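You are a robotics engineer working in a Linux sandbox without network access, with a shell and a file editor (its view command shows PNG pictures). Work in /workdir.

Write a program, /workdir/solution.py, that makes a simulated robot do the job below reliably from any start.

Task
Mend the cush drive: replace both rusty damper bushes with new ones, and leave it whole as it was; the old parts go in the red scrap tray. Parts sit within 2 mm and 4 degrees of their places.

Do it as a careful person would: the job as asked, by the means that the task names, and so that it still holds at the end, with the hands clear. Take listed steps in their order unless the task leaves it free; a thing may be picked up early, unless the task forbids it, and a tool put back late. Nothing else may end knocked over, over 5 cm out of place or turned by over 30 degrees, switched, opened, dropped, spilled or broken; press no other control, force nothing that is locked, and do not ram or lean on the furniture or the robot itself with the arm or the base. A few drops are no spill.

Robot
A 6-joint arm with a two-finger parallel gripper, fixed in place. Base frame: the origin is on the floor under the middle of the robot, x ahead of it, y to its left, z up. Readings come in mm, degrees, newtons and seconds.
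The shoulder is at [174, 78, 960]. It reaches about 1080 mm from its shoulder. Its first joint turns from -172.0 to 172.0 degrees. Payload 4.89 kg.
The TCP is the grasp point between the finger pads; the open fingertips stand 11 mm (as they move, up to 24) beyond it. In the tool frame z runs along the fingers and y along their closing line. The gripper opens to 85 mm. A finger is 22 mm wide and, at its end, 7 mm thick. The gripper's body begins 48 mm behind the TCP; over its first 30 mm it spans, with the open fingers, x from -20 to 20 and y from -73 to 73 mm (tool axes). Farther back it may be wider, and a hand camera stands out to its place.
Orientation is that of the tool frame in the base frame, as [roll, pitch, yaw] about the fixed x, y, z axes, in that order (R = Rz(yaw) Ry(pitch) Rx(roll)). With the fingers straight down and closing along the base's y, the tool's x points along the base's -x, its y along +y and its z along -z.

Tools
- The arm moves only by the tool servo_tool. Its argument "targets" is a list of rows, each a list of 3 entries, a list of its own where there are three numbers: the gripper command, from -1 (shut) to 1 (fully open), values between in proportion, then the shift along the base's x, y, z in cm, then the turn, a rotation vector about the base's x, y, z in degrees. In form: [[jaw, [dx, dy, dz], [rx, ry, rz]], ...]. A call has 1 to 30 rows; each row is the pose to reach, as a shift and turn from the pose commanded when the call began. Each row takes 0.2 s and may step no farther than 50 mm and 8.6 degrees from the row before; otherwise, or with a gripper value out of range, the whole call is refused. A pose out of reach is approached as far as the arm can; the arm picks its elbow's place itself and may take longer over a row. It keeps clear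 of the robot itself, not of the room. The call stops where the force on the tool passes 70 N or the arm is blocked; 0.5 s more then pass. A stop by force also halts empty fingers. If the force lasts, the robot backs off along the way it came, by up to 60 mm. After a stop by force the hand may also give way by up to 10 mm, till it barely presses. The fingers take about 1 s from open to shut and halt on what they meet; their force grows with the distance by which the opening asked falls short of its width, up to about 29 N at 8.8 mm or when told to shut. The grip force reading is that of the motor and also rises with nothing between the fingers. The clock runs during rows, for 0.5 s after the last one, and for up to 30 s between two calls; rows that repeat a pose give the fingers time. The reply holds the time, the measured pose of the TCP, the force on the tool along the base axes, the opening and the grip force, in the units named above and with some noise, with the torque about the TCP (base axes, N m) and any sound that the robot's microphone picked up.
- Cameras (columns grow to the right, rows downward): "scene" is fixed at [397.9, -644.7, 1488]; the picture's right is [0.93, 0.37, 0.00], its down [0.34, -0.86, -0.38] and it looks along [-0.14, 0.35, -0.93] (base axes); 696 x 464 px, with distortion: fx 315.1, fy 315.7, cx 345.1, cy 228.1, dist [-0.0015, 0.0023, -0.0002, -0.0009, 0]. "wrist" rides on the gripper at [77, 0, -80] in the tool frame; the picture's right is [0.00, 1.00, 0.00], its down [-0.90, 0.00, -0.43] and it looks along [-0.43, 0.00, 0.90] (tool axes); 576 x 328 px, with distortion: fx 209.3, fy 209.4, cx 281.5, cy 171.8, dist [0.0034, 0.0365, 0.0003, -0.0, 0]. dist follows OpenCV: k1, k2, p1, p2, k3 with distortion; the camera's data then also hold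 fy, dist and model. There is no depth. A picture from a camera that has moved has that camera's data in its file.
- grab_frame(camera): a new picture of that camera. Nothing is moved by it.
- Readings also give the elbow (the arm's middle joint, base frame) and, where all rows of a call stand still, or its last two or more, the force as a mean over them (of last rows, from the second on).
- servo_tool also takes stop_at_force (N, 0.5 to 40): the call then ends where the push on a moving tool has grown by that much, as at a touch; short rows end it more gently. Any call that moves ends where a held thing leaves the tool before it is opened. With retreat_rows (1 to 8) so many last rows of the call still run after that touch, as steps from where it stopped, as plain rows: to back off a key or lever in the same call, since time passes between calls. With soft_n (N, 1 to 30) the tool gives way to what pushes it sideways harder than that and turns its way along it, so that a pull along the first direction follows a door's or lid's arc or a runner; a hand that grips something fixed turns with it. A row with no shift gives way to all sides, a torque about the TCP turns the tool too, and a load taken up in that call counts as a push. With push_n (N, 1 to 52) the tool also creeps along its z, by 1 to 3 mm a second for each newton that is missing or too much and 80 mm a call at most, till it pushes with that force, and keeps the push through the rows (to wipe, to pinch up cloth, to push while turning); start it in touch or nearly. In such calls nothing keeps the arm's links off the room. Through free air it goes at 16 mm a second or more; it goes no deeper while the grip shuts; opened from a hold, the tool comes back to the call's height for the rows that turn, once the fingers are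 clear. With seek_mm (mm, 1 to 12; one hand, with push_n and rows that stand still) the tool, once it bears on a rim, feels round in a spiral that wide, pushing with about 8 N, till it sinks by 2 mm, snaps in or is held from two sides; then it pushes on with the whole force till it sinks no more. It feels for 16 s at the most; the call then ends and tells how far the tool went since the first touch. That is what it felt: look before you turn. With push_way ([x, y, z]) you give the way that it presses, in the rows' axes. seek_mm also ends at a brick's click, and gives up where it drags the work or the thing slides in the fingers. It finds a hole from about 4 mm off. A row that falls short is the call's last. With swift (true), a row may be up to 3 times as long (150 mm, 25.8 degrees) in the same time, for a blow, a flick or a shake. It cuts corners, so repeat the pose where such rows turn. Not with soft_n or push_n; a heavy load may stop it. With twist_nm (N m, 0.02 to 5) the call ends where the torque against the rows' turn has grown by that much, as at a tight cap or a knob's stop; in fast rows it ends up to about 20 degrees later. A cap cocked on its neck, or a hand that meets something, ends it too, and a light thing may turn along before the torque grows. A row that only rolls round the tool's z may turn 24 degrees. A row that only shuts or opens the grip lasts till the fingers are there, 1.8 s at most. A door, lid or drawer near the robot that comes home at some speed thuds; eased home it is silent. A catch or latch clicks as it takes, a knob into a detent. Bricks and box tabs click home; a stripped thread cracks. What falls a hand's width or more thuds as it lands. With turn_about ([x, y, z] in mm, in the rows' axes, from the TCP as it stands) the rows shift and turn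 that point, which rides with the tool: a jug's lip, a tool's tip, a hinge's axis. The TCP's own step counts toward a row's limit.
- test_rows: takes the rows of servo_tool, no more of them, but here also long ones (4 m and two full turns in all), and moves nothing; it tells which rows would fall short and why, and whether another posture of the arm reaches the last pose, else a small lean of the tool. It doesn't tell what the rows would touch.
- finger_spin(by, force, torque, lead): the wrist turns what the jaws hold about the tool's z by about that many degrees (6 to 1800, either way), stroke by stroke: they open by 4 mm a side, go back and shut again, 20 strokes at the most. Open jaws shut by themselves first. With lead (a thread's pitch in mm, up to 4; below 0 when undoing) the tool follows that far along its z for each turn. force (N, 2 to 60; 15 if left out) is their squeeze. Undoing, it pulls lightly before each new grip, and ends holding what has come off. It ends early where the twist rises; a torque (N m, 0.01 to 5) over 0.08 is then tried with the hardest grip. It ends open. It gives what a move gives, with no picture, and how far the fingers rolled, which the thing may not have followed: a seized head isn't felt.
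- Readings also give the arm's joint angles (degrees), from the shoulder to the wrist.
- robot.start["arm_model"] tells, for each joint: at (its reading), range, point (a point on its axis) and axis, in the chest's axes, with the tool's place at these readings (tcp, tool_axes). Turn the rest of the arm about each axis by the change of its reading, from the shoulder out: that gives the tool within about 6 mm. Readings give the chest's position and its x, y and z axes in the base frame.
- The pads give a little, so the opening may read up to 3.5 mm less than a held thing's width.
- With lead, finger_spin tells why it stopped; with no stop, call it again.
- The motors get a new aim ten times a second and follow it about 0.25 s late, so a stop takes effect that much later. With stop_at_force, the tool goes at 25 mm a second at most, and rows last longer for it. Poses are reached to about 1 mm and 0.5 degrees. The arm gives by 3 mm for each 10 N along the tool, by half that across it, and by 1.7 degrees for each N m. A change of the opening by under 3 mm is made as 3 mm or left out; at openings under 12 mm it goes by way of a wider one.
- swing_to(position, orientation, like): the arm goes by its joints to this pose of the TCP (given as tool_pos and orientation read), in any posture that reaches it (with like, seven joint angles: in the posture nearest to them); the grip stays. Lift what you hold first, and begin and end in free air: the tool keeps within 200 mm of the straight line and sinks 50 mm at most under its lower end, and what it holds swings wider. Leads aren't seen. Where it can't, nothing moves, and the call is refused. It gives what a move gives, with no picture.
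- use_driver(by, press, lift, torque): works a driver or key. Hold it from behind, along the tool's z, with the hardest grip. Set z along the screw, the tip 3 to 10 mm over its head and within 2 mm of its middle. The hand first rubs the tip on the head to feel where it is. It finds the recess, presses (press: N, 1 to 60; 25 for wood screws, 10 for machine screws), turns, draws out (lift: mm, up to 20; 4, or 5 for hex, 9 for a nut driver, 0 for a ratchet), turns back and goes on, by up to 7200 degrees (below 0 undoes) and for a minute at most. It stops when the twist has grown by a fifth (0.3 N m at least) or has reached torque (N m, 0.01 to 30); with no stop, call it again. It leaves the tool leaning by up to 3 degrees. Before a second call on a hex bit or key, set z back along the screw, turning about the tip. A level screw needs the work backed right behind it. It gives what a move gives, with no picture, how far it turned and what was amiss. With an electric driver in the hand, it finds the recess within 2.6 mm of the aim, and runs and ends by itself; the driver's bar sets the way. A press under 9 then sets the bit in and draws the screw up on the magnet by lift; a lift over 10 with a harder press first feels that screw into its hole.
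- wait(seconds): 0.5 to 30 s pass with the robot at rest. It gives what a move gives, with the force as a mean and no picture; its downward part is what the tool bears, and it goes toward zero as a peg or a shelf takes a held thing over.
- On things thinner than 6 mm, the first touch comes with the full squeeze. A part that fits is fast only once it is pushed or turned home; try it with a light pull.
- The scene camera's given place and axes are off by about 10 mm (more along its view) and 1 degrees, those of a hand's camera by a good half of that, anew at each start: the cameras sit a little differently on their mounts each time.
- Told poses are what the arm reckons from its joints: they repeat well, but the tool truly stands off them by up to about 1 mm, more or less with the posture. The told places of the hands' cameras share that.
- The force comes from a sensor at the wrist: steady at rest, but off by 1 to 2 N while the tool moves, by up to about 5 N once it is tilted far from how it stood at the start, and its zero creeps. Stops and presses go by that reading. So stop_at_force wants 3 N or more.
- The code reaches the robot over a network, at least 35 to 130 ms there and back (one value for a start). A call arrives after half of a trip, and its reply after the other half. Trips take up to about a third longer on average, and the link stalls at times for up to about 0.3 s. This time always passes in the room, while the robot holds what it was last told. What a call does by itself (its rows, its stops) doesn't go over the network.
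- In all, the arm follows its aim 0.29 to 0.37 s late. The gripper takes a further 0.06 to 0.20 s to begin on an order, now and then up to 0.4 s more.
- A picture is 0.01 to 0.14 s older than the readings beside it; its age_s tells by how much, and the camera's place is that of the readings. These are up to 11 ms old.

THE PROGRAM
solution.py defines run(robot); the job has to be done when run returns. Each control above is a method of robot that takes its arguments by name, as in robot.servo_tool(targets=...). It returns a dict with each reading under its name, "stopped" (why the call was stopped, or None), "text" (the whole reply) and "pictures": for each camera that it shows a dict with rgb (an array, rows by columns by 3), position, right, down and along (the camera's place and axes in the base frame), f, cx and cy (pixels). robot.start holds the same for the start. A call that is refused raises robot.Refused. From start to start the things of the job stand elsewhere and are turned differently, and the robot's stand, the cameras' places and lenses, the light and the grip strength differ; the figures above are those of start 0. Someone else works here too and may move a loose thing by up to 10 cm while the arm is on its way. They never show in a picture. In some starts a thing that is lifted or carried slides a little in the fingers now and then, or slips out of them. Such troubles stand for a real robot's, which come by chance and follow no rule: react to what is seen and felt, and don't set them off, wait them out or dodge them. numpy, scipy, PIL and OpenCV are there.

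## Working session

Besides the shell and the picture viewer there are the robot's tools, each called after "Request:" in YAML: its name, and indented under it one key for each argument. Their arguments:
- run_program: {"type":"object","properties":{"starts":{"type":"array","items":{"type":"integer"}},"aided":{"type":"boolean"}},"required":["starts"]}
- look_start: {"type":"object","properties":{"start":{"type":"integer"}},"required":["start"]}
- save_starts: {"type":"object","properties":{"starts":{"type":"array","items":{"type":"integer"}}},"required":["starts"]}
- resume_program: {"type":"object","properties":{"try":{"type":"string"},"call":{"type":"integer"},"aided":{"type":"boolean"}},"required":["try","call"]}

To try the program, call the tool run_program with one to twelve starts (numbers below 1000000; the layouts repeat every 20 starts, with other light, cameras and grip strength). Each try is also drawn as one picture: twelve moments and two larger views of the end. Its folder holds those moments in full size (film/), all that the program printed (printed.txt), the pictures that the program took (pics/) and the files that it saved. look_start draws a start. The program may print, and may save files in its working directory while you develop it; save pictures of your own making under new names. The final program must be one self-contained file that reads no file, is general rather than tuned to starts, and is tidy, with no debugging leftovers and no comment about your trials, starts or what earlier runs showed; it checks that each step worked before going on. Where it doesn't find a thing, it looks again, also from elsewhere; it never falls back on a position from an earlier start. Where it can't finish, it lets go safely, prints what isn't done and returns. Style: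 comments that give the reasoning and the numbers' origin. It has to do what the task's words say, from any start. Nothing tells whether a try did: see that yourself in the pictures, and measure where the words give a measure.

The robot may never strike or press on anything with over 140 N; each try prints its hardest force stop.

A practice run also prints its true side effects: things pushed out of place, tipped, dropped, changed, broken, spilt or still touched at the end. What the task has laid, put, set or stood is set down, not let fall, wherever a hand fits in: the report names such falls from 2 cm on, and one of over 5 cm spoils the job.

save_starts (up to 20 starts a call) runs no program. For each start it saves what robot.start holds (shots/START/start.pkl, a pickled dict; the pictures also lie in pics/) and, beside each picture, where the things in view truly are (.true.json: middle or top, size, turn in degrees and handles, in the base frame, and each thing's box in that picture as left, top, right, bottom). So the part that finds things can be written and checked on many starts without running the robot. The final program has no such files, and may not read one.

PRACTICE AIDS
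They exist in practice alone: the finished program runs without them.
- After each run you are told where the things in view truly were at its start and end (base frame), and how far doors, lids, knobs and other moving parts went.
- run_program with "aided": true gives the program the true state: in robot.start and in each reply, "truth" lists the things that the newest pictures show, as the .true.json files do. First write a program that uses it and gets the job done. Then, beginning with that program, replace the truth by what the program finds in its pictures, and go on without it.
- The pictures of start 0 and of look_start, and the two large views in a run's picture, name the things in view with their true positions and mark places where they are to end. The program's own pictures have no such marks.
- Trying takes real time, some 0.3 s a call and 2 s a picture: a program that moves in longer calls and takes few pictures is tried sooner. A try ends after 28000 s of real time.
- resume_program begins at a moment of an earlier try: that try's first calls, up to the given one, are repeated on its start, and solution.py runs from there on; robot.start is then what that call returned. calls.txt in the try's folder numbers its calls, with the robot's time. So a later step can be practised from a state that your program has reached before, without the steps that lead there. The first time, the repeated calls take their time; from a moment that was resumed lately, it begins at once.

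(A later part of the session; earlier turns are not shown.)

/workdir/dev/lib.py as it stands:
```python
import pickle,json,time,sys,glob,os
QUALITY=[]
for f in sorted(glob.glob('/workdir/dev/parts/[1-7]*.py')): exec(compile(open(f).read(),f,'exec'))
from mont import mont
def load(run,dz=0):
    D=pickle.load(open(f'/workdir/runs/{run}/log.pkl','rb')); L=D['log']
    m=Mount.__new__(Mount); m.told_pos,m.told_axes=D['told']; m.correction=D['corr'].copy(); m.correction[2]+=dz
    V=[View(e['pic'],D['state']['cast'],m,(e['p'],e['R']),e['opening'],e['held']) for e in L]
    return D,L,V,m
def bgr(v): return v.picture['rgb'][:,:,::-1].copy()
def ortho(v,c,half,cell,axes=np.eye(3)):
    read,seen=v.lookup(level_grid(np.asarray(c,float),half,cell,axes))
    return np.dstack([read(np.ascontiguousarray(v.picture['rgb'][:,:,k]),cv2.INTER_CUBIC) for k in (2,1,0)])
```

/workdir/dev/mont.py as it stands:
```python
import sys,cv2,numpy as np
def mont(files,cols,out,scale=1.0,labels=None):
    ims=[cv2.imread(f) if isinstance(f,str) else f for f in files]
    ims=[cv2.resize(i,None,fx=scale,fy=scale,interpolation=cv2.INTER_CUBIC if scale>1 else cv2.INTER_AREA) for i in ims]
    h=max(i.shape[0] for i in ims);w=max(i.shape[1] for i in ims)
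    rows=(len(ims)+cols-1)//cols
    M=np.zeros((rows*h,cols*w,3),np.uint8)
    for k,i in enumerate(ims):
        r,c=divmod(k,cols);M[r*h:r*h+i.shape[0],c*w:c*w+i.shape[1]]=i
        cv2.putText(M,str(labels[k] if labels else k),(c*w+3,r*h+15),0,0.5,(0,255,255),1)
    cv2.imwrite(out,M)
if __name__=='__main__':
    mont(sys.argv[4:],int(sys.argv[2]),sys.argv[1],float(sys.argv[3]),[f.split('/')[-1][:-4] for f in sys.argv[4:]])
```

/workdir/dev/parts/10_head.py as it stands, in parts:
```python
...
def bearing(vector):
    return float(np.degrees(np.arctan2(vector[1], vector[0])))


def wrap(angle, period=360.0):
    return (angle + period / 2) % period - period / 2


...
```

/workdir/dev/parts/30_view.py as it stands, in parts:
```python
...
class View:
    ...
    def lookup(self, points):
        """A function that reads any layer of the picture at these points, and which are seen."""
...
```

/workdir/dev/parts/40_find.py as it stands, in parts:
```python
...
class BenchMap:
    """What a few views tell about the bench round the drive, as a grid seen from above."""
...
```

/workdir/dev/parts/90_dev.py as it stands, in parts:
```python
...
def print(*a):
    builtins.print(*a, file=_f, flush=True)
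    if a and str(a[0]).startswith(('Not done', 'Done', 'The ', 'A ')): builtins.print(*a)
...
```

Request:
run_program:
  starts: [9,11,12,14,15,17,18,19]
  aided: true

```text
start 9: the program ran to its end; ended at 174 s after 119 calls; force stops 0; side effects: none; picture: runs/011_start9/film.png
truly, at the start (base frame, mm): damper bush middle [793.0, 16.0, 755.0], turned 118.0 degrees; damper bush middle [830.0, -202.0, 755.0], turned -159.0 degrees; sprocket carrier middle [635.0, 210.0, 829.0], turned -90.0 degrees; cush scrap top [595.0, 36.0, 744.0], turned 94.0 degrees; red scrap tray middle [595.0, 36.0, 753.0], turned 94.0 degrees
truly, at the end (base frame, mm): damper bush middle [605.0, 240.0, 807.0], turned 71.0 degrees; damper bush middle [665.0, 240.0, 807.0], turned -90.0 degrees; damper bush middle [605.0, 180.0, 807.0], turned -90.0 degrees; sprocket carrier middle [722.0, -112.0, 767.0], turned -90.0 degrees; rusty damper bush middle [569.0, 35.0, 759.0], turned -41.0 degrees; rusty damper bush middle [617.0, 38.0, 759.0], turned -41.0 degrees; cush scrap top [595.0, 36.0, 744.0], turned 94.0 degrees; steel plate middle [712.0, 558.0, 750.0], turned -55.0 degrees; pressure plate middle [712.0, 418.0, 760.0], turned -80.0 degrees; plate rest middle [640.0, 488.0, 744.0], turned -90.0 degrees; steel plate middle [568.0, 558.0, 750.0], turned -83.0 degrees; steel plate middle [568.0, 418.0, 750.0], turned -69.0 degrees; clutch lifter middle [565.0, 688.0, 755.0], turned -90.0 degrees; parts board middle [565.0, 688.0, 749.0], turned -90.0 degrees; clutch leaflet middle [974.0, 760.0, 873.0], turned -90.0 degrees; clutch hub middle [565.0, 823.0, 769.0], turned -70.0 degrees
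Not done: GiveUp('no spare')

start 11: the program ran to its end; ended at 248 s after 151 calls; force stops 0; side effects: none; picture: runs/011_start11/film.png
truly, at the start (base frame, mm): damper bush middle [561.0, -402.0, 755.0], turned 148.0 degrees; damper bush middle [379.0, -568.0, 755.0], turned -97.0 degrees; sprocket carrier middle [597.0, -230.0, 829.0], turned -135.0 degrees; cush scrap top [405.0, -347.0, 744.0], turned -53.0 degrees; red scrap tray middle [405.0, -347.0, 753.0], turned -53.0 degrees; cush drive leaflet middle [644.0, -571.0, 873.0], turned -131.0 degrees
truly, at the end (base frame, mm): sprocket carrier middle [598.0, -230.0, 829.0], turned -135.0 degrees; rusty damper bush middle [388.0, -334.0, 759.0], turned -87.0 degrees; rusty damper bush middle [422.0, -367.0, 759.0], turned -90.0 degrees; cush scrap top [405.0, -347.0, 744.0], turned -53.0 degrees; pressure plate middle [799.0, -137.0, 760.0], turned -125.0 degrees; steel plate middle [697.0, -35.0, 750.0], turned -114.0 degrees; red scrap tray middle [405.0, -347.0, 753.0], turned -53.0 degrees; plate rest middle [798.0, -37.0, 744.0], turned -135.0 degrees; cush drive leaflet middle [644.0, -571.0, 873.0], turned -131.0 degrees; steel plate middle [796.0, 64.0, 750.0], turned -128.0 degrees; steel plate middle [898.0, -38.0, 750.0], turned -100.0 degrees
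Done

start 12: the program ran to its end; ended at 231 s after 150 calls; force stops 0; side effects: none; picture: runs/011_start12/film.png
truly, at the start (base frame, mm): damper bush middle [576.0, 398.0, 755.0], turned 139.0 degrees; damper bush middle [492.0, 395.0, 755.0], turned -80.0 degrees; sprocket carrier middle [300.0, 527.0, 829.0], turned -45.0 degrees; cush scrap top [537.0, 262.0, 744.0], turned -45.0 degrees; steel plate middle [106.0, 627.0, 750.0], turned -24.0 degrees; steel plate middle [7.0, 725.0, 750.0], turned -38.0 degrees; plate rest middle [107.0, 727.0, 744.0], turned -45.0 degrees
truly, at the end (base frame, mm): sprocket carrier middle [300.0, 527.0, 829.0], turned -45.0 degrees; rusty damper bush middle [556.0, 272.0, 759.0], turned -17.0 degrees; rusty damper bush middle [514.0, 248.0, 759.0], turned -15.0 degrees; cush scrap top [537.0, 262.0, 744.0], turned -45.0 degrees; steel plate middle [106.0, 627.0, 750.0], turned -24.0 degrees; pressure plate middle [208.0, 728.0, 760.0], turned -35.0 degrees; plate rest middle [107.0, 727.0, 744.0], turned -45.0 degrees; steel plate middle [7.0, 725.0, 750.0], turned -38.0 degrees; steel plate middle [109.0, 827.0, 750.0], turned -10.0 degrees; red scrap tray middle [537.0, 262.0, 753.0], turned -45.0 degrees; cush drive leaflet middle [693.0, 613.0, 873.0], turned -34.0 degrees
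Done

start 14: the program ran to its end; ended at 241 s after 154 calls; force stops 0; side effects: none; picture: runs/011_start14/film.png
truly, at the start (base frame, mm): damper bush middle [718.0, 181.0, 755.0], turned 176.0 degrees; damper bush middle [663.0, 80.0, 755.0], turned -147.0 degrees; sprocket carrier middle [635.0, 310.0, 829.0], turned -90.0 degrees; cush scrap top [704.0, -123.0, 744.0], turned -57.0 degrees
truly, at the end (base frame, mm): sprocket carrier middle [635.0, 310.0, 829.0], turned -90.0 degrees; rusty damper bush middle [725.0, -130.0, 759.0], turned -56.0 degrees; rusty damper bush middle [678.0, -120.0, 759.0], turned -58.0 degrees; cush scrap top [704.0, -123.0, 744.0], turned -57.0 degrees; pressure plate middle [712.0, 518.0, 760.0], turned -80.0 degrees; steel plate middle [568.0, 518.0, 750.0], turned -69.0 degrees; cush drive leaflet middle [952.0, 226.0, 873.0], turned -83.0 degrees; plate rest middle [640.0, 588.0, 744.0], turned -90.0 degrees; steel plate middle [568.0, 658.0, 750.0], turned -83.0 degrees; steel plate middle [712.0, 658.0, 750.0], turned -55.0 degrees
Done

start 15: the program ran to its end; ended at 62 s after 45 calls; force stops 0; side effects: none; picture: runs/011_start15/film.png
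truly, at the start (base frame, mm): damper bush middle [639.0, -77.0, 755.0], turned 114.0 degrees; damper bush middle [645.0, 47.0, 755.0], turned -138.0 degrees; damper bush middle [505.0, 180.0, 807.0], turned -90.0 degrees; sprocket carrier middle [535.0, 210.0, 829.0], turned -90.0 degrees; cush scrap top [498.0, -4.0, 744.0], turned 121.0 degrees; red scrap tray middle [498.0, -4.0, 753.0], turned 121.0 degrees; cush drive leaflet middle [878.0, 46.0, 873.0], turned -97.0 degrees
truly, at the end (base frame, mm): damper bush middle [639.0, -77.0, 755.0], turned 114.0 degrees; damper bush middle [645.0, 47.0, 755.0], turned -138.0 degrees; sprocket carrier middle [535.0, 210.0, 829.0], turned -90.0 degrees; cush scrap top [498.0, -4.0, 744.0], turned 121.0 degrees; pressure plate middle [612.0, 418.0, 760.0], turned -80.0 degrees; steel plate middle [468.0, 418.0, 750.0], turned -69.0 degrees; red scrap tray middle [498.0, -4.0, 753.0], turned 121.0 degrees; plate rest middle [540.0, 488.0, 744.0], turned -90.0 degrees; cush drive leaflet middle [878.0, 46.0, 873.0], turned -97.0 degrees; steel plate middle [468.0, 558.0, 750.0], turned -83.0 degrees; steel plate middle [612.0, 558.0, 750.0], turned -55.0 degrees
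Not done: Slipped()

start 17: the program ran to its end; ended at 234 s after 154 calls; force stops 0; side effects: none; picture: runs/011_start17/film.png
truly, at the start (base frame, mm): damper bush middle [457.0, -322.0, 755.0], turned 63.0 degrees; damper bush middle [534.0, -330.0, 755.0], turned 129.0 degrees; sprocket carrier middle [668.0, -159.0, 829.0], turned -135.0 degrees; cush scrap top [430.0, -445.0, 744.0], turned 48.0 degrees; red scrap tray middle [430.0, -445.0, 753.0], turned 48.0 degrees
truly, at the end (base frame, mm): sprocket carrier middle [668.0, -159.0, 829.0], turned -135.0 degrees; rusty damper bush middle [413.0, -426.0, 759.0], turned -93.0 degrees; rusty damper bush middle [444.0, -463.0, 759.0], turned -95.0 degrees; cush scrap top [430.0, -445.0, 744.0], turned 48.0 degrees; steel plate middle [768.0, 35.0, 750.0], turned -114.0 degrees; pressure plate middle [870.0, -66.0, 760.0], turned -125.0 degrees; plate rest middle [868.0, 34.0, 744.0], turned -135.0 degrees; cush drive leaflet middle [796.0, -466.0, 873.0], turned -148.0 degrees; steel plate middle [867.0, 134.0, 750.0], turned -128.0 degrees; steel plate middle [969.0, 33.0, 750.0], turned -100.0 degrees; red scrap tray middle [430.0, -445.0, 753.0], turned 48.0 degrees
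Done

start 18: the program ran to its end; ended at 240 s after 150 calls; force stops 0; side effects: none; picture: runs/011_start18/film.png
truly, at the start (base frame, mm): damper bush middle [617.0, 39.0, 755.0], turned -104.0 degrees; damper bush middle [637.0, 164.0, 755.0], turned -174.0 degrees; sprocket carrier middle [535.0, 310.0, 829.0], turned -90.0 degrees; cush scrap top [490.0, 123.0, 744.0], turned 54.0 degrees; red scrap tray middle [490.0, 123.0, 753.0], turned 54.0 degrees; cush drive leaflet middle [878.0, 154.0, 873.0], turned -77.0 degrees
truly, at the end (base frame, mm): sprocket carrier middle [535.0, 310.0, 829.0], turned -90.0 degrees; rusty damper bush middle [509.0, 130.0, 759.0], turned -29.0 degrees; rusty damper bush middle [468.0, 116.0, 759.0], turned -25.0 degrees; cush scrap top [490.0, 123.0, 744.0], turned 54.0 degrees; red scrap tray middle [490.0, 123.0, 753.0], turned 54.0 degrees; pressure plate middle [612.0, 518.0, 760.0], turned -80.0 degrees; steel plate middle [468.0, 518.0, 750.0], turned -69.0 degrees; plate rest middle [540.0, 588.0, 744.0], turned -90.0 degrees; cush drive leaflet middle [878.0, 154.0, 873.0], turned -77.0 degrees; steel plate middle [468.0, 658.0, 750.0], turned -83.0 degrees; steel plate middle [612.0, 658.0, 750.0], turned -55.0 degrees
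Done

start 19: the program ran to its end; ended at 234 s after 150 calls; force stops 0; side effects: none; picture: runs/011_start19/film.png
truly, at the start (base frame, mm): damper bush middle [695.0, -7.0, 755.0], turned 150.0 degrees; damper bush middle [697.0, 87.0, 755.0], turned 42.0 degrees; damper bush middle [555.0, 280.0, 807.0], turned -90.0 degrees; sprocket carrier middle [585.0, 310.0, 829.0], turned -90.0 degrees; cush scrap top [553.0, 135.0, 744.0], turned -51.0 degrees; red scrap tray middle [553.0, 135.0, 753.0], turned -51.0 degrees
truly, at the end (base frame, mm): sprocket carrier middle [585.0, 310.0, 829.0], turned -90.0 degrees; rusty damper bush middle [529.0, 127.0, 759.0], turned -32.0 degrees; rusty damper bush middle [575.0, 139.0, 759.0], turned -30.0 degrees; cush scrap top [553.0, 135.0, 744.0], turned -51.0 degrees; red scrap tray middle [553.0, 135.0, 753.0], turned -51.0 degrees; steel plate middle [518.0, 518.0, 750.0], turned -69.0 degrees; pressure plate middle [662.0, 518.0, 760.0], turned -80.0 degrees; cush drive leaflet middle [900.0, 209.0, 873.0], turned -96.0 degrees; plate rest middle [590.0, 588.0, 744.0], turned -90.0 degrees; steel plate middle [518.0, 658.0, 750.0], turned -83.0 degrees; steel plate middle [662.0, 658.0, 750.0], turned -55.0 degrees
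Done
```

```bash
cd /workdir; cat > dev/t6.py <<'E'
import sys; sys.path.insert(0,'/workdir/dev')
from lib import *
runs={int(r.split('start')[1]):os.path.basename(r) for r in sorted(glob.glob('/workdir/runs/009_*')+glob.glob('/workdir/runs/01[01]_*'))}
ims=[];lab=[]
for s in map(int,sys.argv[1:]):
    D,L,V,m=load(runs[s]); S=D['state']; drive=S['drive']
    last=max(i for i,e in enumerate(L) if e['tag']=='measure_drive')
    vs=[v for i,(v,e) in enumerate(zip(V,L)) if e['tag']=='look_down_on' and i>last]
    B=BenchMap(vs,drive)
    tot=np.zeros(B.grid.shape);cnt=np.zeros(B.grid.shape[:2])
    for v in vs:
        read,seen=v.lookup(B.grid)
        tot+=np.dstack([read(np.ascontiguousarray(v.picture['rgb'][:,:,k])) for k in (2,1,0)])*seen[...,None];cnt+=seen
    im=(tot/np.maximum(cnt,1)[...,None]).astype(np.uint8)
    im[B.top&~B.free,0]=255
    im[~B.top]//=2
    def px(p): return (int((p[0]-B.grid[0,0,0])/3),int((p[1]-B.grid[0,0,1])/3))
    if S['carrier'] is not None: cv2.circle(im,px(S['carrier']),25,(0,255,255),1)
    cv2.circle(im,px([60,0]),int(870/3),(255,255,255),1)
    ims.append(im);lab.append(s)
mont(ims,4,'/workdir/dev/a.png',1.0,lab)
E
python3 dev/t6.py 0 8 9 4 7 1 3 5 6 11 12 15
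```

```text
(no output)
```

View /workdir/dev/a.png

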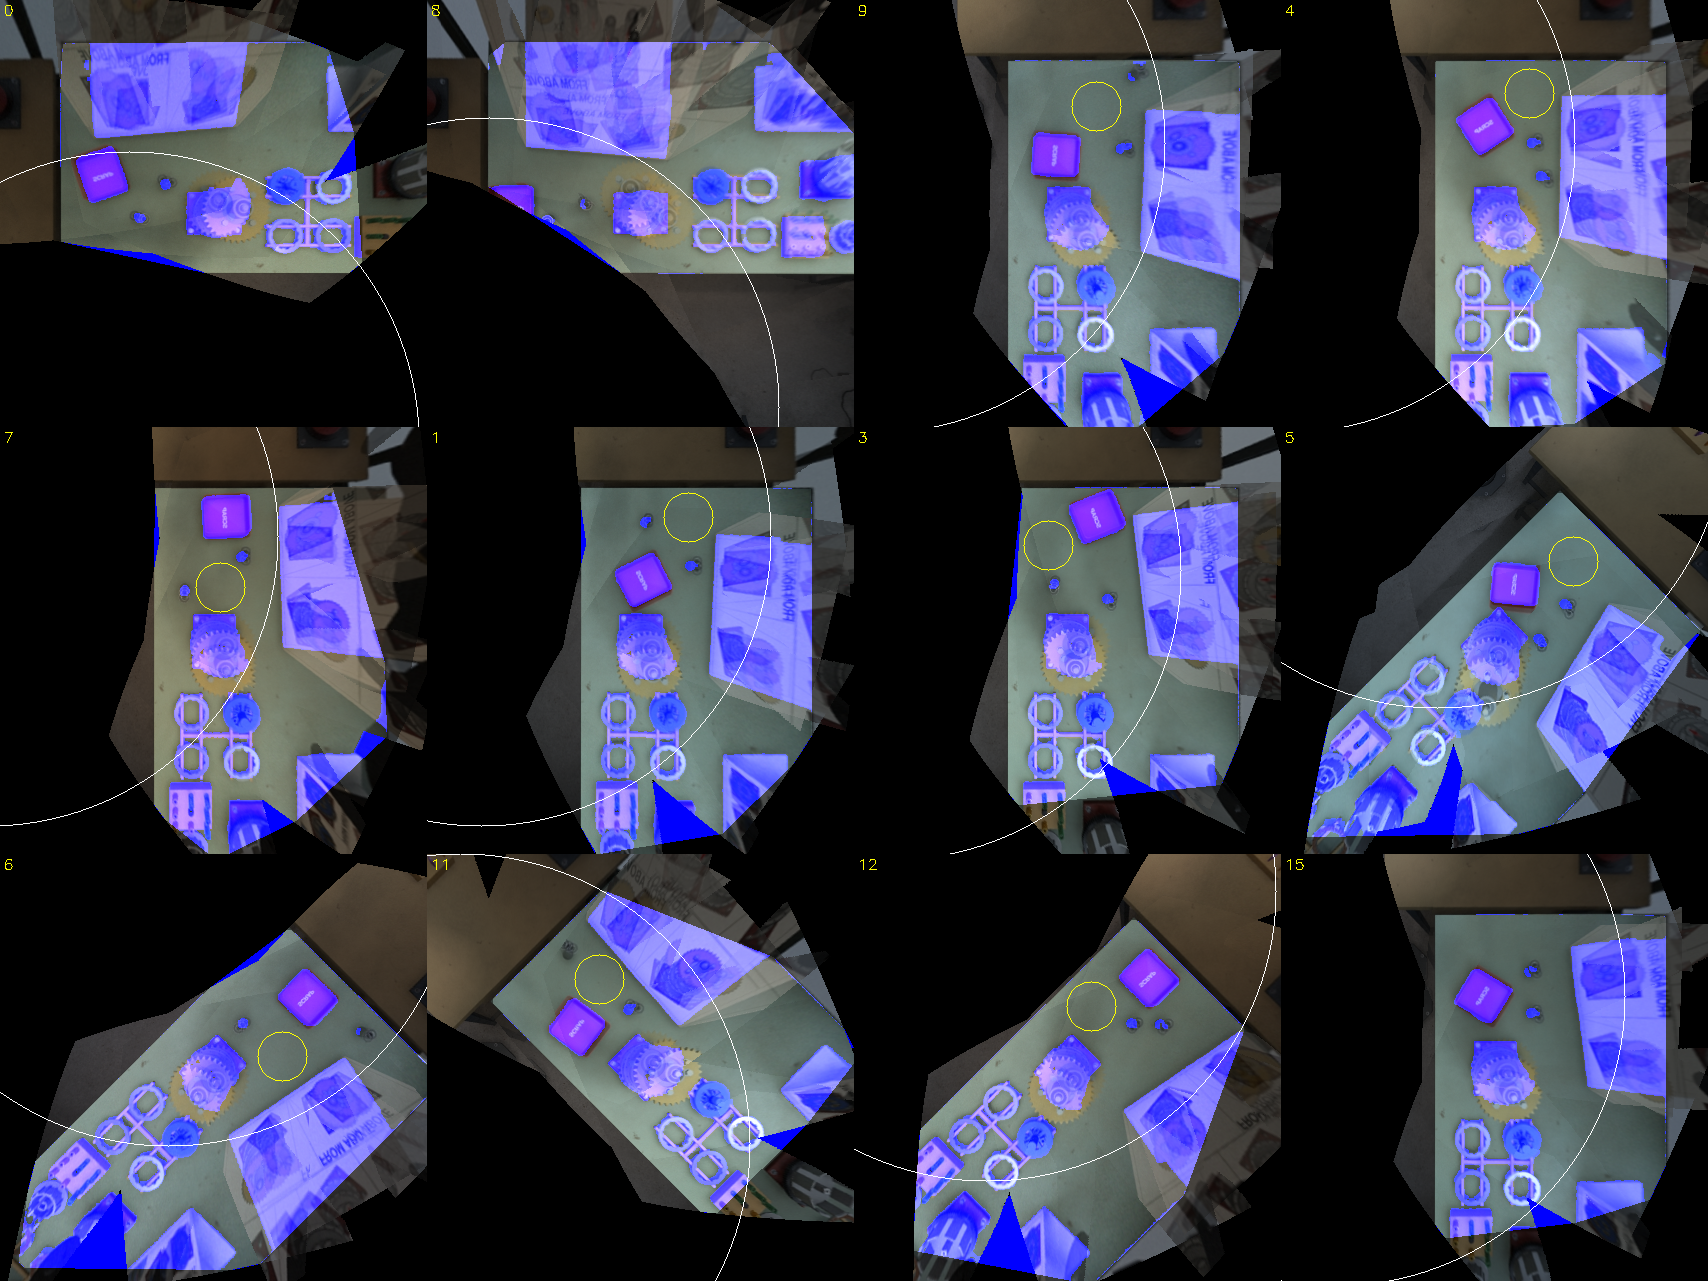

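```bash
cd /workdir && for d in runs/009_* runs/01[01]_*; do echo -n "$(basename $d): "; grep -E '^(set|down|seat|felt) ' $d/dev.txt | python3 -c "
import sys,re
o=[]
for l in sys.stdin:
    n=[float(x) for x in re.findall(r'-?\d+\.\d*(?:e-?\d+)?',l)]
    o.append(l.split()[0]+':'+','.join('%.1f'%x for x in n))
print(' '.join(o))"; done; grep -E "thing|^spare" runs/011_start9/dev.txt | cut -c1-400; tail -12 runs/011_start15/dev.txt | cut -c1-250
```

```text
009_start10: set:0.0,0.3,0.2 down:0.2,-0.2,0.4 down:0.4,0.4,-0.2 seat:0.1,0.2,0.3 seat:0.0,0.5,-0.2 seat:-0.1,0.3,-0.0 felt:0.1
009_start13: set:0.2,0.1,0.2 down:0.4,-0.1,4.1 down:0.1,-0.0,0.3 seat:0.2,-0.2,0.0 seat:0.2,-0.0,1.4 seat:0.5,-0.2,-0.1 felt:-0.0
009_start16: set:0.8,0.4,0.3 down:0.0,-0.2,-0.0 down:-0.0,-0.4,-0.2 seat:0.0,0.1,-0.3 seat:-0.2,-0.1,0.2 seat:-0.1,-0.2,0.1 felt:-0.2
009_start2: set:-0.2,0.2,0.1 down:0.6,-0.0,0.3 down:-0.2,0.1,0.4 seat:-0.0,0.3,0.2 seat:0.1,-0.0,-0.6 seat:0.2,0.1,-0.2 felt:-0.2
010_start0: 
010_start1: set:0.4,0.3,0.2 down:0.6,0.2,0.5 down:0.3,0.2,0.4 seat:0.1,0.1,-0.1 seat:0.2,0.2,0.4 seat:0.3,0.2,-0.1 felt:0.2
010_start3: set:0.1,0.1,6.3 down:0.2,0.3,-0.4 down:0.5,0.1,-0.0 seat:-0.0,-0.2,0.4 seat:0.1,-0.2,-0.2 seat:0.2,-0.2,3.7 felt:-0.1
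010_start4: set:-0.1,0.0,4.6 down:0.1,0.3,-0.1 down:0.2,-0.2,-0.0 seat:0.3,0.0,0.4
010_start5: set:-0.1,0.0,0.6 down:0.3,0.3,-0.1 down:-0.1,0.4,0.1 seat:0.0,-0.1,-0.2 seat:0.0,-0.0,-0.6 seat:0.3,0.4,0.3 felt:0.1
010_start6: set:0.1,0.1,0.2 down:0.2,0.6,0.3 down:0.5,0.3,0.1 seat:-0.1,0.2,0.1 seat:-0.0,-0.0,-0.0 seat:0.2,0.4,-0.3 felt:0.3
010_start7: set:-0.0,-0.0,0.1 down:0.3,0.4,-0.3 down:0.7,0.7,-0.3 seat:0.2,-0.0,0.5
010_start8: 
011_start11: set:-0.1,0.2,0.3 down:0.5,-0.2,0.0 down:0.1,-0.0,0.4 seat:0.1,-0.3,0.0 seat:0.0,-0.0,-0.5 seat:-0.1,0.3,0.6 felt:-0.0
011_start12: set:-0.2,0.3,0.1 down:0.2,0.2,-0.5 down:0.2,0.0,2.6 seat:-0.0,-0.2,-0.2 seat:0.2,0.1,-0.2 seat:0.4,0.3,2.3 felt:0.1
011_start14: set:0.5,0.1,-0.1 down:0.6,0.1,-0.4 down:0.1,-0.0,8.0 seat:0.1,-0.2,0.1 seat:0.0,0.5,-0.2 seat:-0.3,0.1,0.1 felt:0.2
011_start15: 
011_start17: set:0.4,0.4,-0.2 down:-0.0,-0.7,-0.1 down:0.7,-0.2,0.0 seat:0.2,-0.1,0.5 seat:0.0,-0.3,-0.3 seat:0.6,-0.4,-0.2 felt:-0.1
011_start18: set:0.5,-0.5,0.5 down:-0.1,0.1,0.0 down:0.6,0.1,-0.3 seat:0.0,0.1,0.1 seat:-0.0,0.5,-0.3 seat:0.0,0.3,0.0 felt:0.1
011_start19: set:0.3,0.2,0.6 down:-0.2,-0.0,0.1 down:0.4,-0.2,0.4 seat:0.3,-0.2,0.1 seat:0.3,-0.0,-0.3 seat:0.1,-0.1,0.0 felt:0.2
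011_start9: set:0.3,-0.2,0.4 down:0.9,-0.0,-0.2 down:-0.1,0.8,-0.1 seat:-0.1,0.1,0.0
   q [('tray', 0.84), ('thing', [788.0, 18.0, 740.0], 0.94), ('thing', [602.0, 405.0, 740.0], 0.64), ('thing', [530.0, 402.0, 740.0], 0.63), ('thing', [602.0, 546.0, 740.0], 0.62), ('thing', [533.0, 540.0, 740.0], 0.61), ('thing', [740.0, 540.0, 740.0], 0.6)]
spare (array([792.41293901,  16.18199161, 771.15306869]), np.float64(0.9900407317837049))
 36 grip_carrier n=1  p=[535.6, 210.3, 888.3] o=[-180.0, -0.2, -180.0] F=[-0.2, -0.5, 1.0] w=55.0  
 37 grip_carrier n=12 {'stop_at_force': 5.0} p=[535.6, 210.5, 859.5] o=[-180.0, -0.2, -180.0] F=[-0.3, -0.4, 0.9] w=55.0  
 38 shut_on n=1  p=[535.6, 210.4, 859.5] o=[-180.0, -0.2, -180.0] F=[-0.3, -0.6, 1.2] w=41.9  
   q [('tray', 0.82), ('thing', [640.0, 45.0, 740.0], 0.98), ('thing', [637.0, -75.0, 740.0], 0.97), ('thing', [640.0, 537.0, 740.0], 0.77), ('thing', [502.0, 405.0, 740.0], 0.66), ('thing', [592.0, 579.0, 740.0], 0.65), ('thing', [430.0, 405.0, 740.
[view 13 remove_carrier call 39]
 40 remove_carrier n=9  p=[535.1, 210.3, 927.9] o=[-180.0, -0.1, -180.0] F=[-0.8, -0.5, 0.6] w=23.0 stopped in row 9: the held thing left the tool; the commande 
Not done: Slipped()
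 41 open n=1  p=[535.1, 210.3, 927.6] o=[-180.0, -0.1, -180.0] F=[-0.5, -0.7, 0.5] w=85.1  
 42 run n=5  p=[535.0, 210.3, 927.6] o=[-180.0, -0.1, -180.0] F=[-0.7, -0.5, 0.5] w=85.1  
[view 14 run call 43]
 44 run n=5  p=[534.7, 210.6, 989.6] o=[-180.0, -0.1, -180.0] F=[-0.2, -0.1, -0.4] w=85.1  
[view 15 run call 45]
```

```bash
cd /workdir && cat > dev/t7.py <<'E'
import sys; sys.path.insert(0,'/workdir/dev')
from lib import *
np.set_printoptions(linewidth=250,precision=1,suppress=True)
ims=[];lab=[]
for run in ('010_start3','011_start14','009_start13','011_start12','010_start4'):
    D,L,V,m=load(run)
    for i,(e,v) in enumerate(zip(L,V)):
        if e['held']:
            t=[t for t in e['truth'] or [] if 'centre' in t and np.linalg.norm(np.array(t['centre'])-e['p'])<50 and ('carrier' in t['name'])==(e['held']>40)]
            t=sorted(t,key=lambda t:np.linalg.norm(np.array(t['centre'])-e['p']))[:1]
            if t: print(run,i,e['tag'],t[0]['name'],e['R'].T@(np.array(t[0]['centre'])-e['p']),'tilt',t[0]['tilt'],'yaw',round(wrap(t[0]['yaw']-bearing(e['R'][:,0]))), e['opening'])
            if (run,i) in [('010_start3',13),('010_start3',15),('011_start14',22),('011_start14',24),('009_start13',17),('009_start13',19)]:
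                ims.append(bgr(v)[120:328,170:400]);lab.append(f'{run[4:]} {i}')
mont(ims,3,'/workdir/dev/a.png',2.2,lab)
E
python3 dev/t7.py
```

```text
010_start3 13 remove_carrier sprocket carrier [ 0.4 -0.6 30.9] tilt 0 yaw 90 42.1
010_start3 14 remove_carrier sprocket carrier [-0.  -0.4 36.3] tilt 0 yaw 91 42.1
010_start3 15 remove_carrier sprocket carrier [ 0.   0.1 36.3] tilt 0 yaw 91 42.1
010_start3 17 scrap rusty damper bush [ 0.3  0.6 28.1] tilt 0 yaw 135 32.0
010_start3 18 scrap rusty damper bush [ 0.9  0.1 27.5] tilt 0 yaw 135 32.0
010_start3 19 scrap rusty damper bush [ 0.7 -0.4 27.5] tilt 0 yaw 135 32.0
010_start3 21 scrap rusty damper bush [ 0.2  0.3 27.1] tilt 0 yaw 135 32.0
010_start3 22 scrap rusty damper bush [ 0.4 -0.4 27.6] tilt 0 yaw 135 32.0
010_start3 23 scrap rusty damper bush [ 1.   0.3 27.9] tilt 0 yaw 135 32.0
010_start3 27 fit damper bush [ 0.3  0.1 27.5] tilt 0 yaw -143 31.7
010_start3 28 fit damper bush [-0.8 -0.  28.1] tilt 0 yaw -143 31.7
010_start3 29 fit damper bush [ 0.2  0.6 27.7] tilt 0 yaw -143 31.7
010_start3 33 fit damper bush [ 0.3 -0.5 27.8] tilt 0 yaw 121 32.0
010_start3 34 fit damper bush [ 0.1 -0.4 27.4] tilt 0 yaw 121 32.0
010_start3 35 fit damper bush [ 0.5 -0.3 28. ] tilt 0 yaw 121 32.0
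010_start3 39 refit_carrier sprocket carrier [ 0.3  0.3 31.1] tilt 0 yaw 91 42.1
010_start3 40 refit_carrier sprocket carrier [-0.1  0.  30.6] tilt 0 yaw 91 42.1
010_start3 41 refit_carrier sprocket carrier [ 0.1  0.4 34.7] tilt 0 yaw 91 42.1
010_start3 42 refit_carrier sprocket carrier [ 0.3 -0.5 34.6] tilt 0 yaw 91 42.1
011_start14 15 remove_carrier sprocket carrier [ 0.3 -0.1 30.6] tilt 0 yaw 90 41.9
011_start14 16 remove_carrier sprocket carrier [ 0.5  0.4 30.5] tilt 0 yaw 90 41.9
011_start14 17 remove_carrier sprocket carrier [-0.1  0.2 30.8] tilt 0 yaw 90 41.9
011_start14 19 scrap rusty damper bush [-0.5 -0.2 27.5] tilt 0 yaw 135 32.0
011_start14 20 scrap rusty damper bush [-0.6 -0.2 26.9] tilt 0 yaw 135 32.0
011_start14 21 scrap rusty damper bush [-0.6  0.3 26.6] tilt 0 yaw 135 32.0
011_start14 23 scrap rusty damper bush [-0.3 -0.7 27. ] tilt 0 yaw 135 32.0
011_start14 24 scrap rusty damper bush [-0.6 -0.1 27.1] tilt 0 yaw 135 32.0
011_start14 25 scrap rusty damper bush [ 0.1 -0.1 35.4] tilt 0 yaw 135 32.0
011_start14 29 fit damper bush [ 0.3  0.2 27.1] tilt 0 yaw 25 32.0
011_start14 30 fit damper bush [ 0.4  0.2 27.4] tilt 0 yaw 25 32.0
011_start14 31 fit damper bush [ 0.4  0.5 27.2] tilt 0 yaw 25 32.0
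011_start14 35 fit damper bush [-0.8  0.  27.7] tilt 0 yaw 11 32.0
011_start14 36 fit damper bush [-0.7  0.1 27. ] tilt 0 yaw 11 32.0
011_start14 37 fit damper bush [-0.8 -0.3 27.6] tilt 0 yaw 10 32.0
011_start14 41 refit_carrier sprocket carrier [-1.  -0.6 30.8] tilt 0 yaw 90 41.9
011_start14 42 refit_carrier sprocket carrier [-0.3  0.5 31. ] tilt 0 yaw 90 41.9
011_start14 43 refit_carrier sprocket carrier [-0.6 -0.5 31. ] tilt 0 yaw 90 41.9
011_start14 44 refit_carrier sprocket carrier [-0.2  0.2 30.8] tilt 0 yaw 90 41.9
009_start13 13 remove_carrier sprocket carrier [-0.6 -0.5 30.3] tilt 0 yaw 90 42.0
009_start13 14 remove_carrier sprocket carrier [-1.  -0.2 30.5] tilt 0 yaw 90 42.0
009_start13 15 remove_carrier sprocket carrier [-1.  -0.2 30.4] tilt 0 yaw 90 42.0
009_start13 17 scrap rusty damper bush [ 0.1  0.2 27.6] tilt 0 yaw 135 32.0
009_start13 18 scrap rusty damper bush [-0.1 -0.  26.4] tilt 0 yaw 135 32.0
009_start13 19 scrap rusty damper bush [-0.7 -0.4 27. ] tilt 1 yaw 135 32.0
009_start13 21 scrap rusty damper bush [-1.1  0.  28. ] tilt 0 yaw 135 32.0
009_start13 22 scrap rusty damper bush [-1.4 -0.1 27.3] tilt 0 yaw 135 32.0
009_start13 23 scrap rusty damper bush [-0.6 -0.1 27.5] tilt 1 yaw 134 32.0
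009_start13 27 fit damper bush [-0.4 -0.8 27.7] tilt 0 yaw 32 32.0
009_start13 28 fit damper bush [-0.5 -0.1 27.1] tilt 0 yaw 32 32.0
009_start13 29 fit damper bush [-1.   0.4 27.7] tilt 0 yaw 32 32.0
009_start13 33 fit damper bush [-0.2 -0.4 26.7] tilt 0 yaw 157 31.5
009_start13 34 fit damper bush [ 0.5 -0.5 27.3] tilt 0 yaw 157 31.5
009_start13 35 fit damper bush [-0.1  0.1 29.6] tilt 0 yaw 158 31.5
009_start13 39 refit_carrier sprocket carrier [ 0.2 -0.7 30.5] tilt 0 yaw 90 42.0
009_start13 40 refit_carrier sprocket carrier [ 0.1 -0.1 30.7] tilt 0 yaw 90 42.0
009_start13 41 refit_carrier sprocket carrier [ 0.1 -0.6 30.5] tilt 0 yaw 90 42.0
009_start13 42 refit_carrier sprocket carrier [-0.  -0.2 30.3] tilt 0 yaw 90 42.0
011_start12 13 remove_carrier sprocket carrier [ 0.1  0.6 30.3] tilt 0 yaw 90 42.0
011_start12 14 remove_carrier sprocket carrier [-0.1  0.4 30.2] tilt 0 yaw 90 42.0
011_start12 15 remove_carrier sprocket carrier [ 0.3  0.1 30. ] tilt 0 yaw 90 42.0
011_start12 17 scrap rusty damper bush [ 0.5  0.5 27.6] tilt 0 yaw 135 31.9
011_start12 18 scrap rusty damper bush [ 0.5  0.7 27.4] tilt 0 yaw 135 31.9
011_start12 19 scrap rusty damper bush [-0.4 -0.2 27. ] tilt 0 yaw 134 31.9
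011_start12 21 scrap rusty damper bush [ 1.1  0.3 27.7] tilt 0 yaw 135 31.9
011_start12 22 scrap rusty damper bush [ 0.6  0.2 27.2] tilt 0 yaw 135 31.9
011_start12 23 scrap rusty damper bush [ 0.1 -0.4 30. ] tilt 0 yaw 135 31.9
011_start12 27 fit damper bush [-0.1  0.7 26.8] tilt 0 yaw 57 31.9
011_start12 28 fit damper bush [-0.1  0.9 26.9] tilt 0 yaw 57 31.9
011_start12 29 fit damper bush [ 0.6 -0.2 27.6] tilt 0 yaw 57 31.9
011_start12 33 fit damper bush [-0.1 -0.  26.9] tilt 0 yaw -78 31.9
011_start12 34 fit damper bush [-0.7  0.6 26.7] tilt 0 yaw -78 31.9
011_start12 35 fit damper bush [ 0.2  0.2 27.5] tilt 0 yaw -78 31.9
011_start12 39 refit_carrier sprocket carrier [-0.5 -0.4 30.6] tilt 0 yaw 90 42.0
011_start12 40 refit_carrier sprocket carrier [ 0.4  0.  33.2] tilt 0 yaw 90 42.0
011_start12 41 refit_carrier sprocket carrier [ 0.4  0.4 32.4] tilt 0 yaw 90 42.0
011_start12 42 refit_carrier sprocket carrier [-0.1 -0.1 32.9] tilt 0 yaw 90 42.0
010_start4 13 remove_carrier sprocket carrier [ 0.6  0.3 30.9] tilt 0 yaw 90 42.0
010_start4 14 remove_carrier sprocket carrier [ 0.4  0.3 30.3] tilt 0 yaw 90 42.0
010_start4 15 remove_carrier sprocket carrier [ 0.6  0.1 35.5] tilt 0 yaw 90 42.0
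010_start4 17 scrap rusty damper bush [ 0.   0.  28.2] tilt 0 yaw 135 32.0
010_start4 18 scrap rusty damper bush [ 0.1  0.1 27.2] tilt 0 yaw 135 32.0
010_start4 19 scrap rusty damper bush [ 0.3 -0.2 27.7] tilt 0 yaw 135 32.0
010_start4 21 scrap rusty damper bush [ 0.6  0.5 28.2] tilt 0 yaw 135 32.0
010_start4 22 scrap rusty damper bush [ 0.2  0.  28. ] tilt 0 yaw 135 32.0
010_start4 23 scrap rusty damper bush [ 0.8  0.5 27.5] tilt 0 yaw 135 32.0
010_start4 29 fit damper bush [-0.   0.2 27.7] tilt 0 yaw 35 32.0
010_start4 30 fit damper bush [-0.3  0.1 27.9] tilt 0 yaw 35 32.0
010_start4 31 fit damper bush [ 0.5  0.5 28.3] tilt 0 yaw 35 32.0
```

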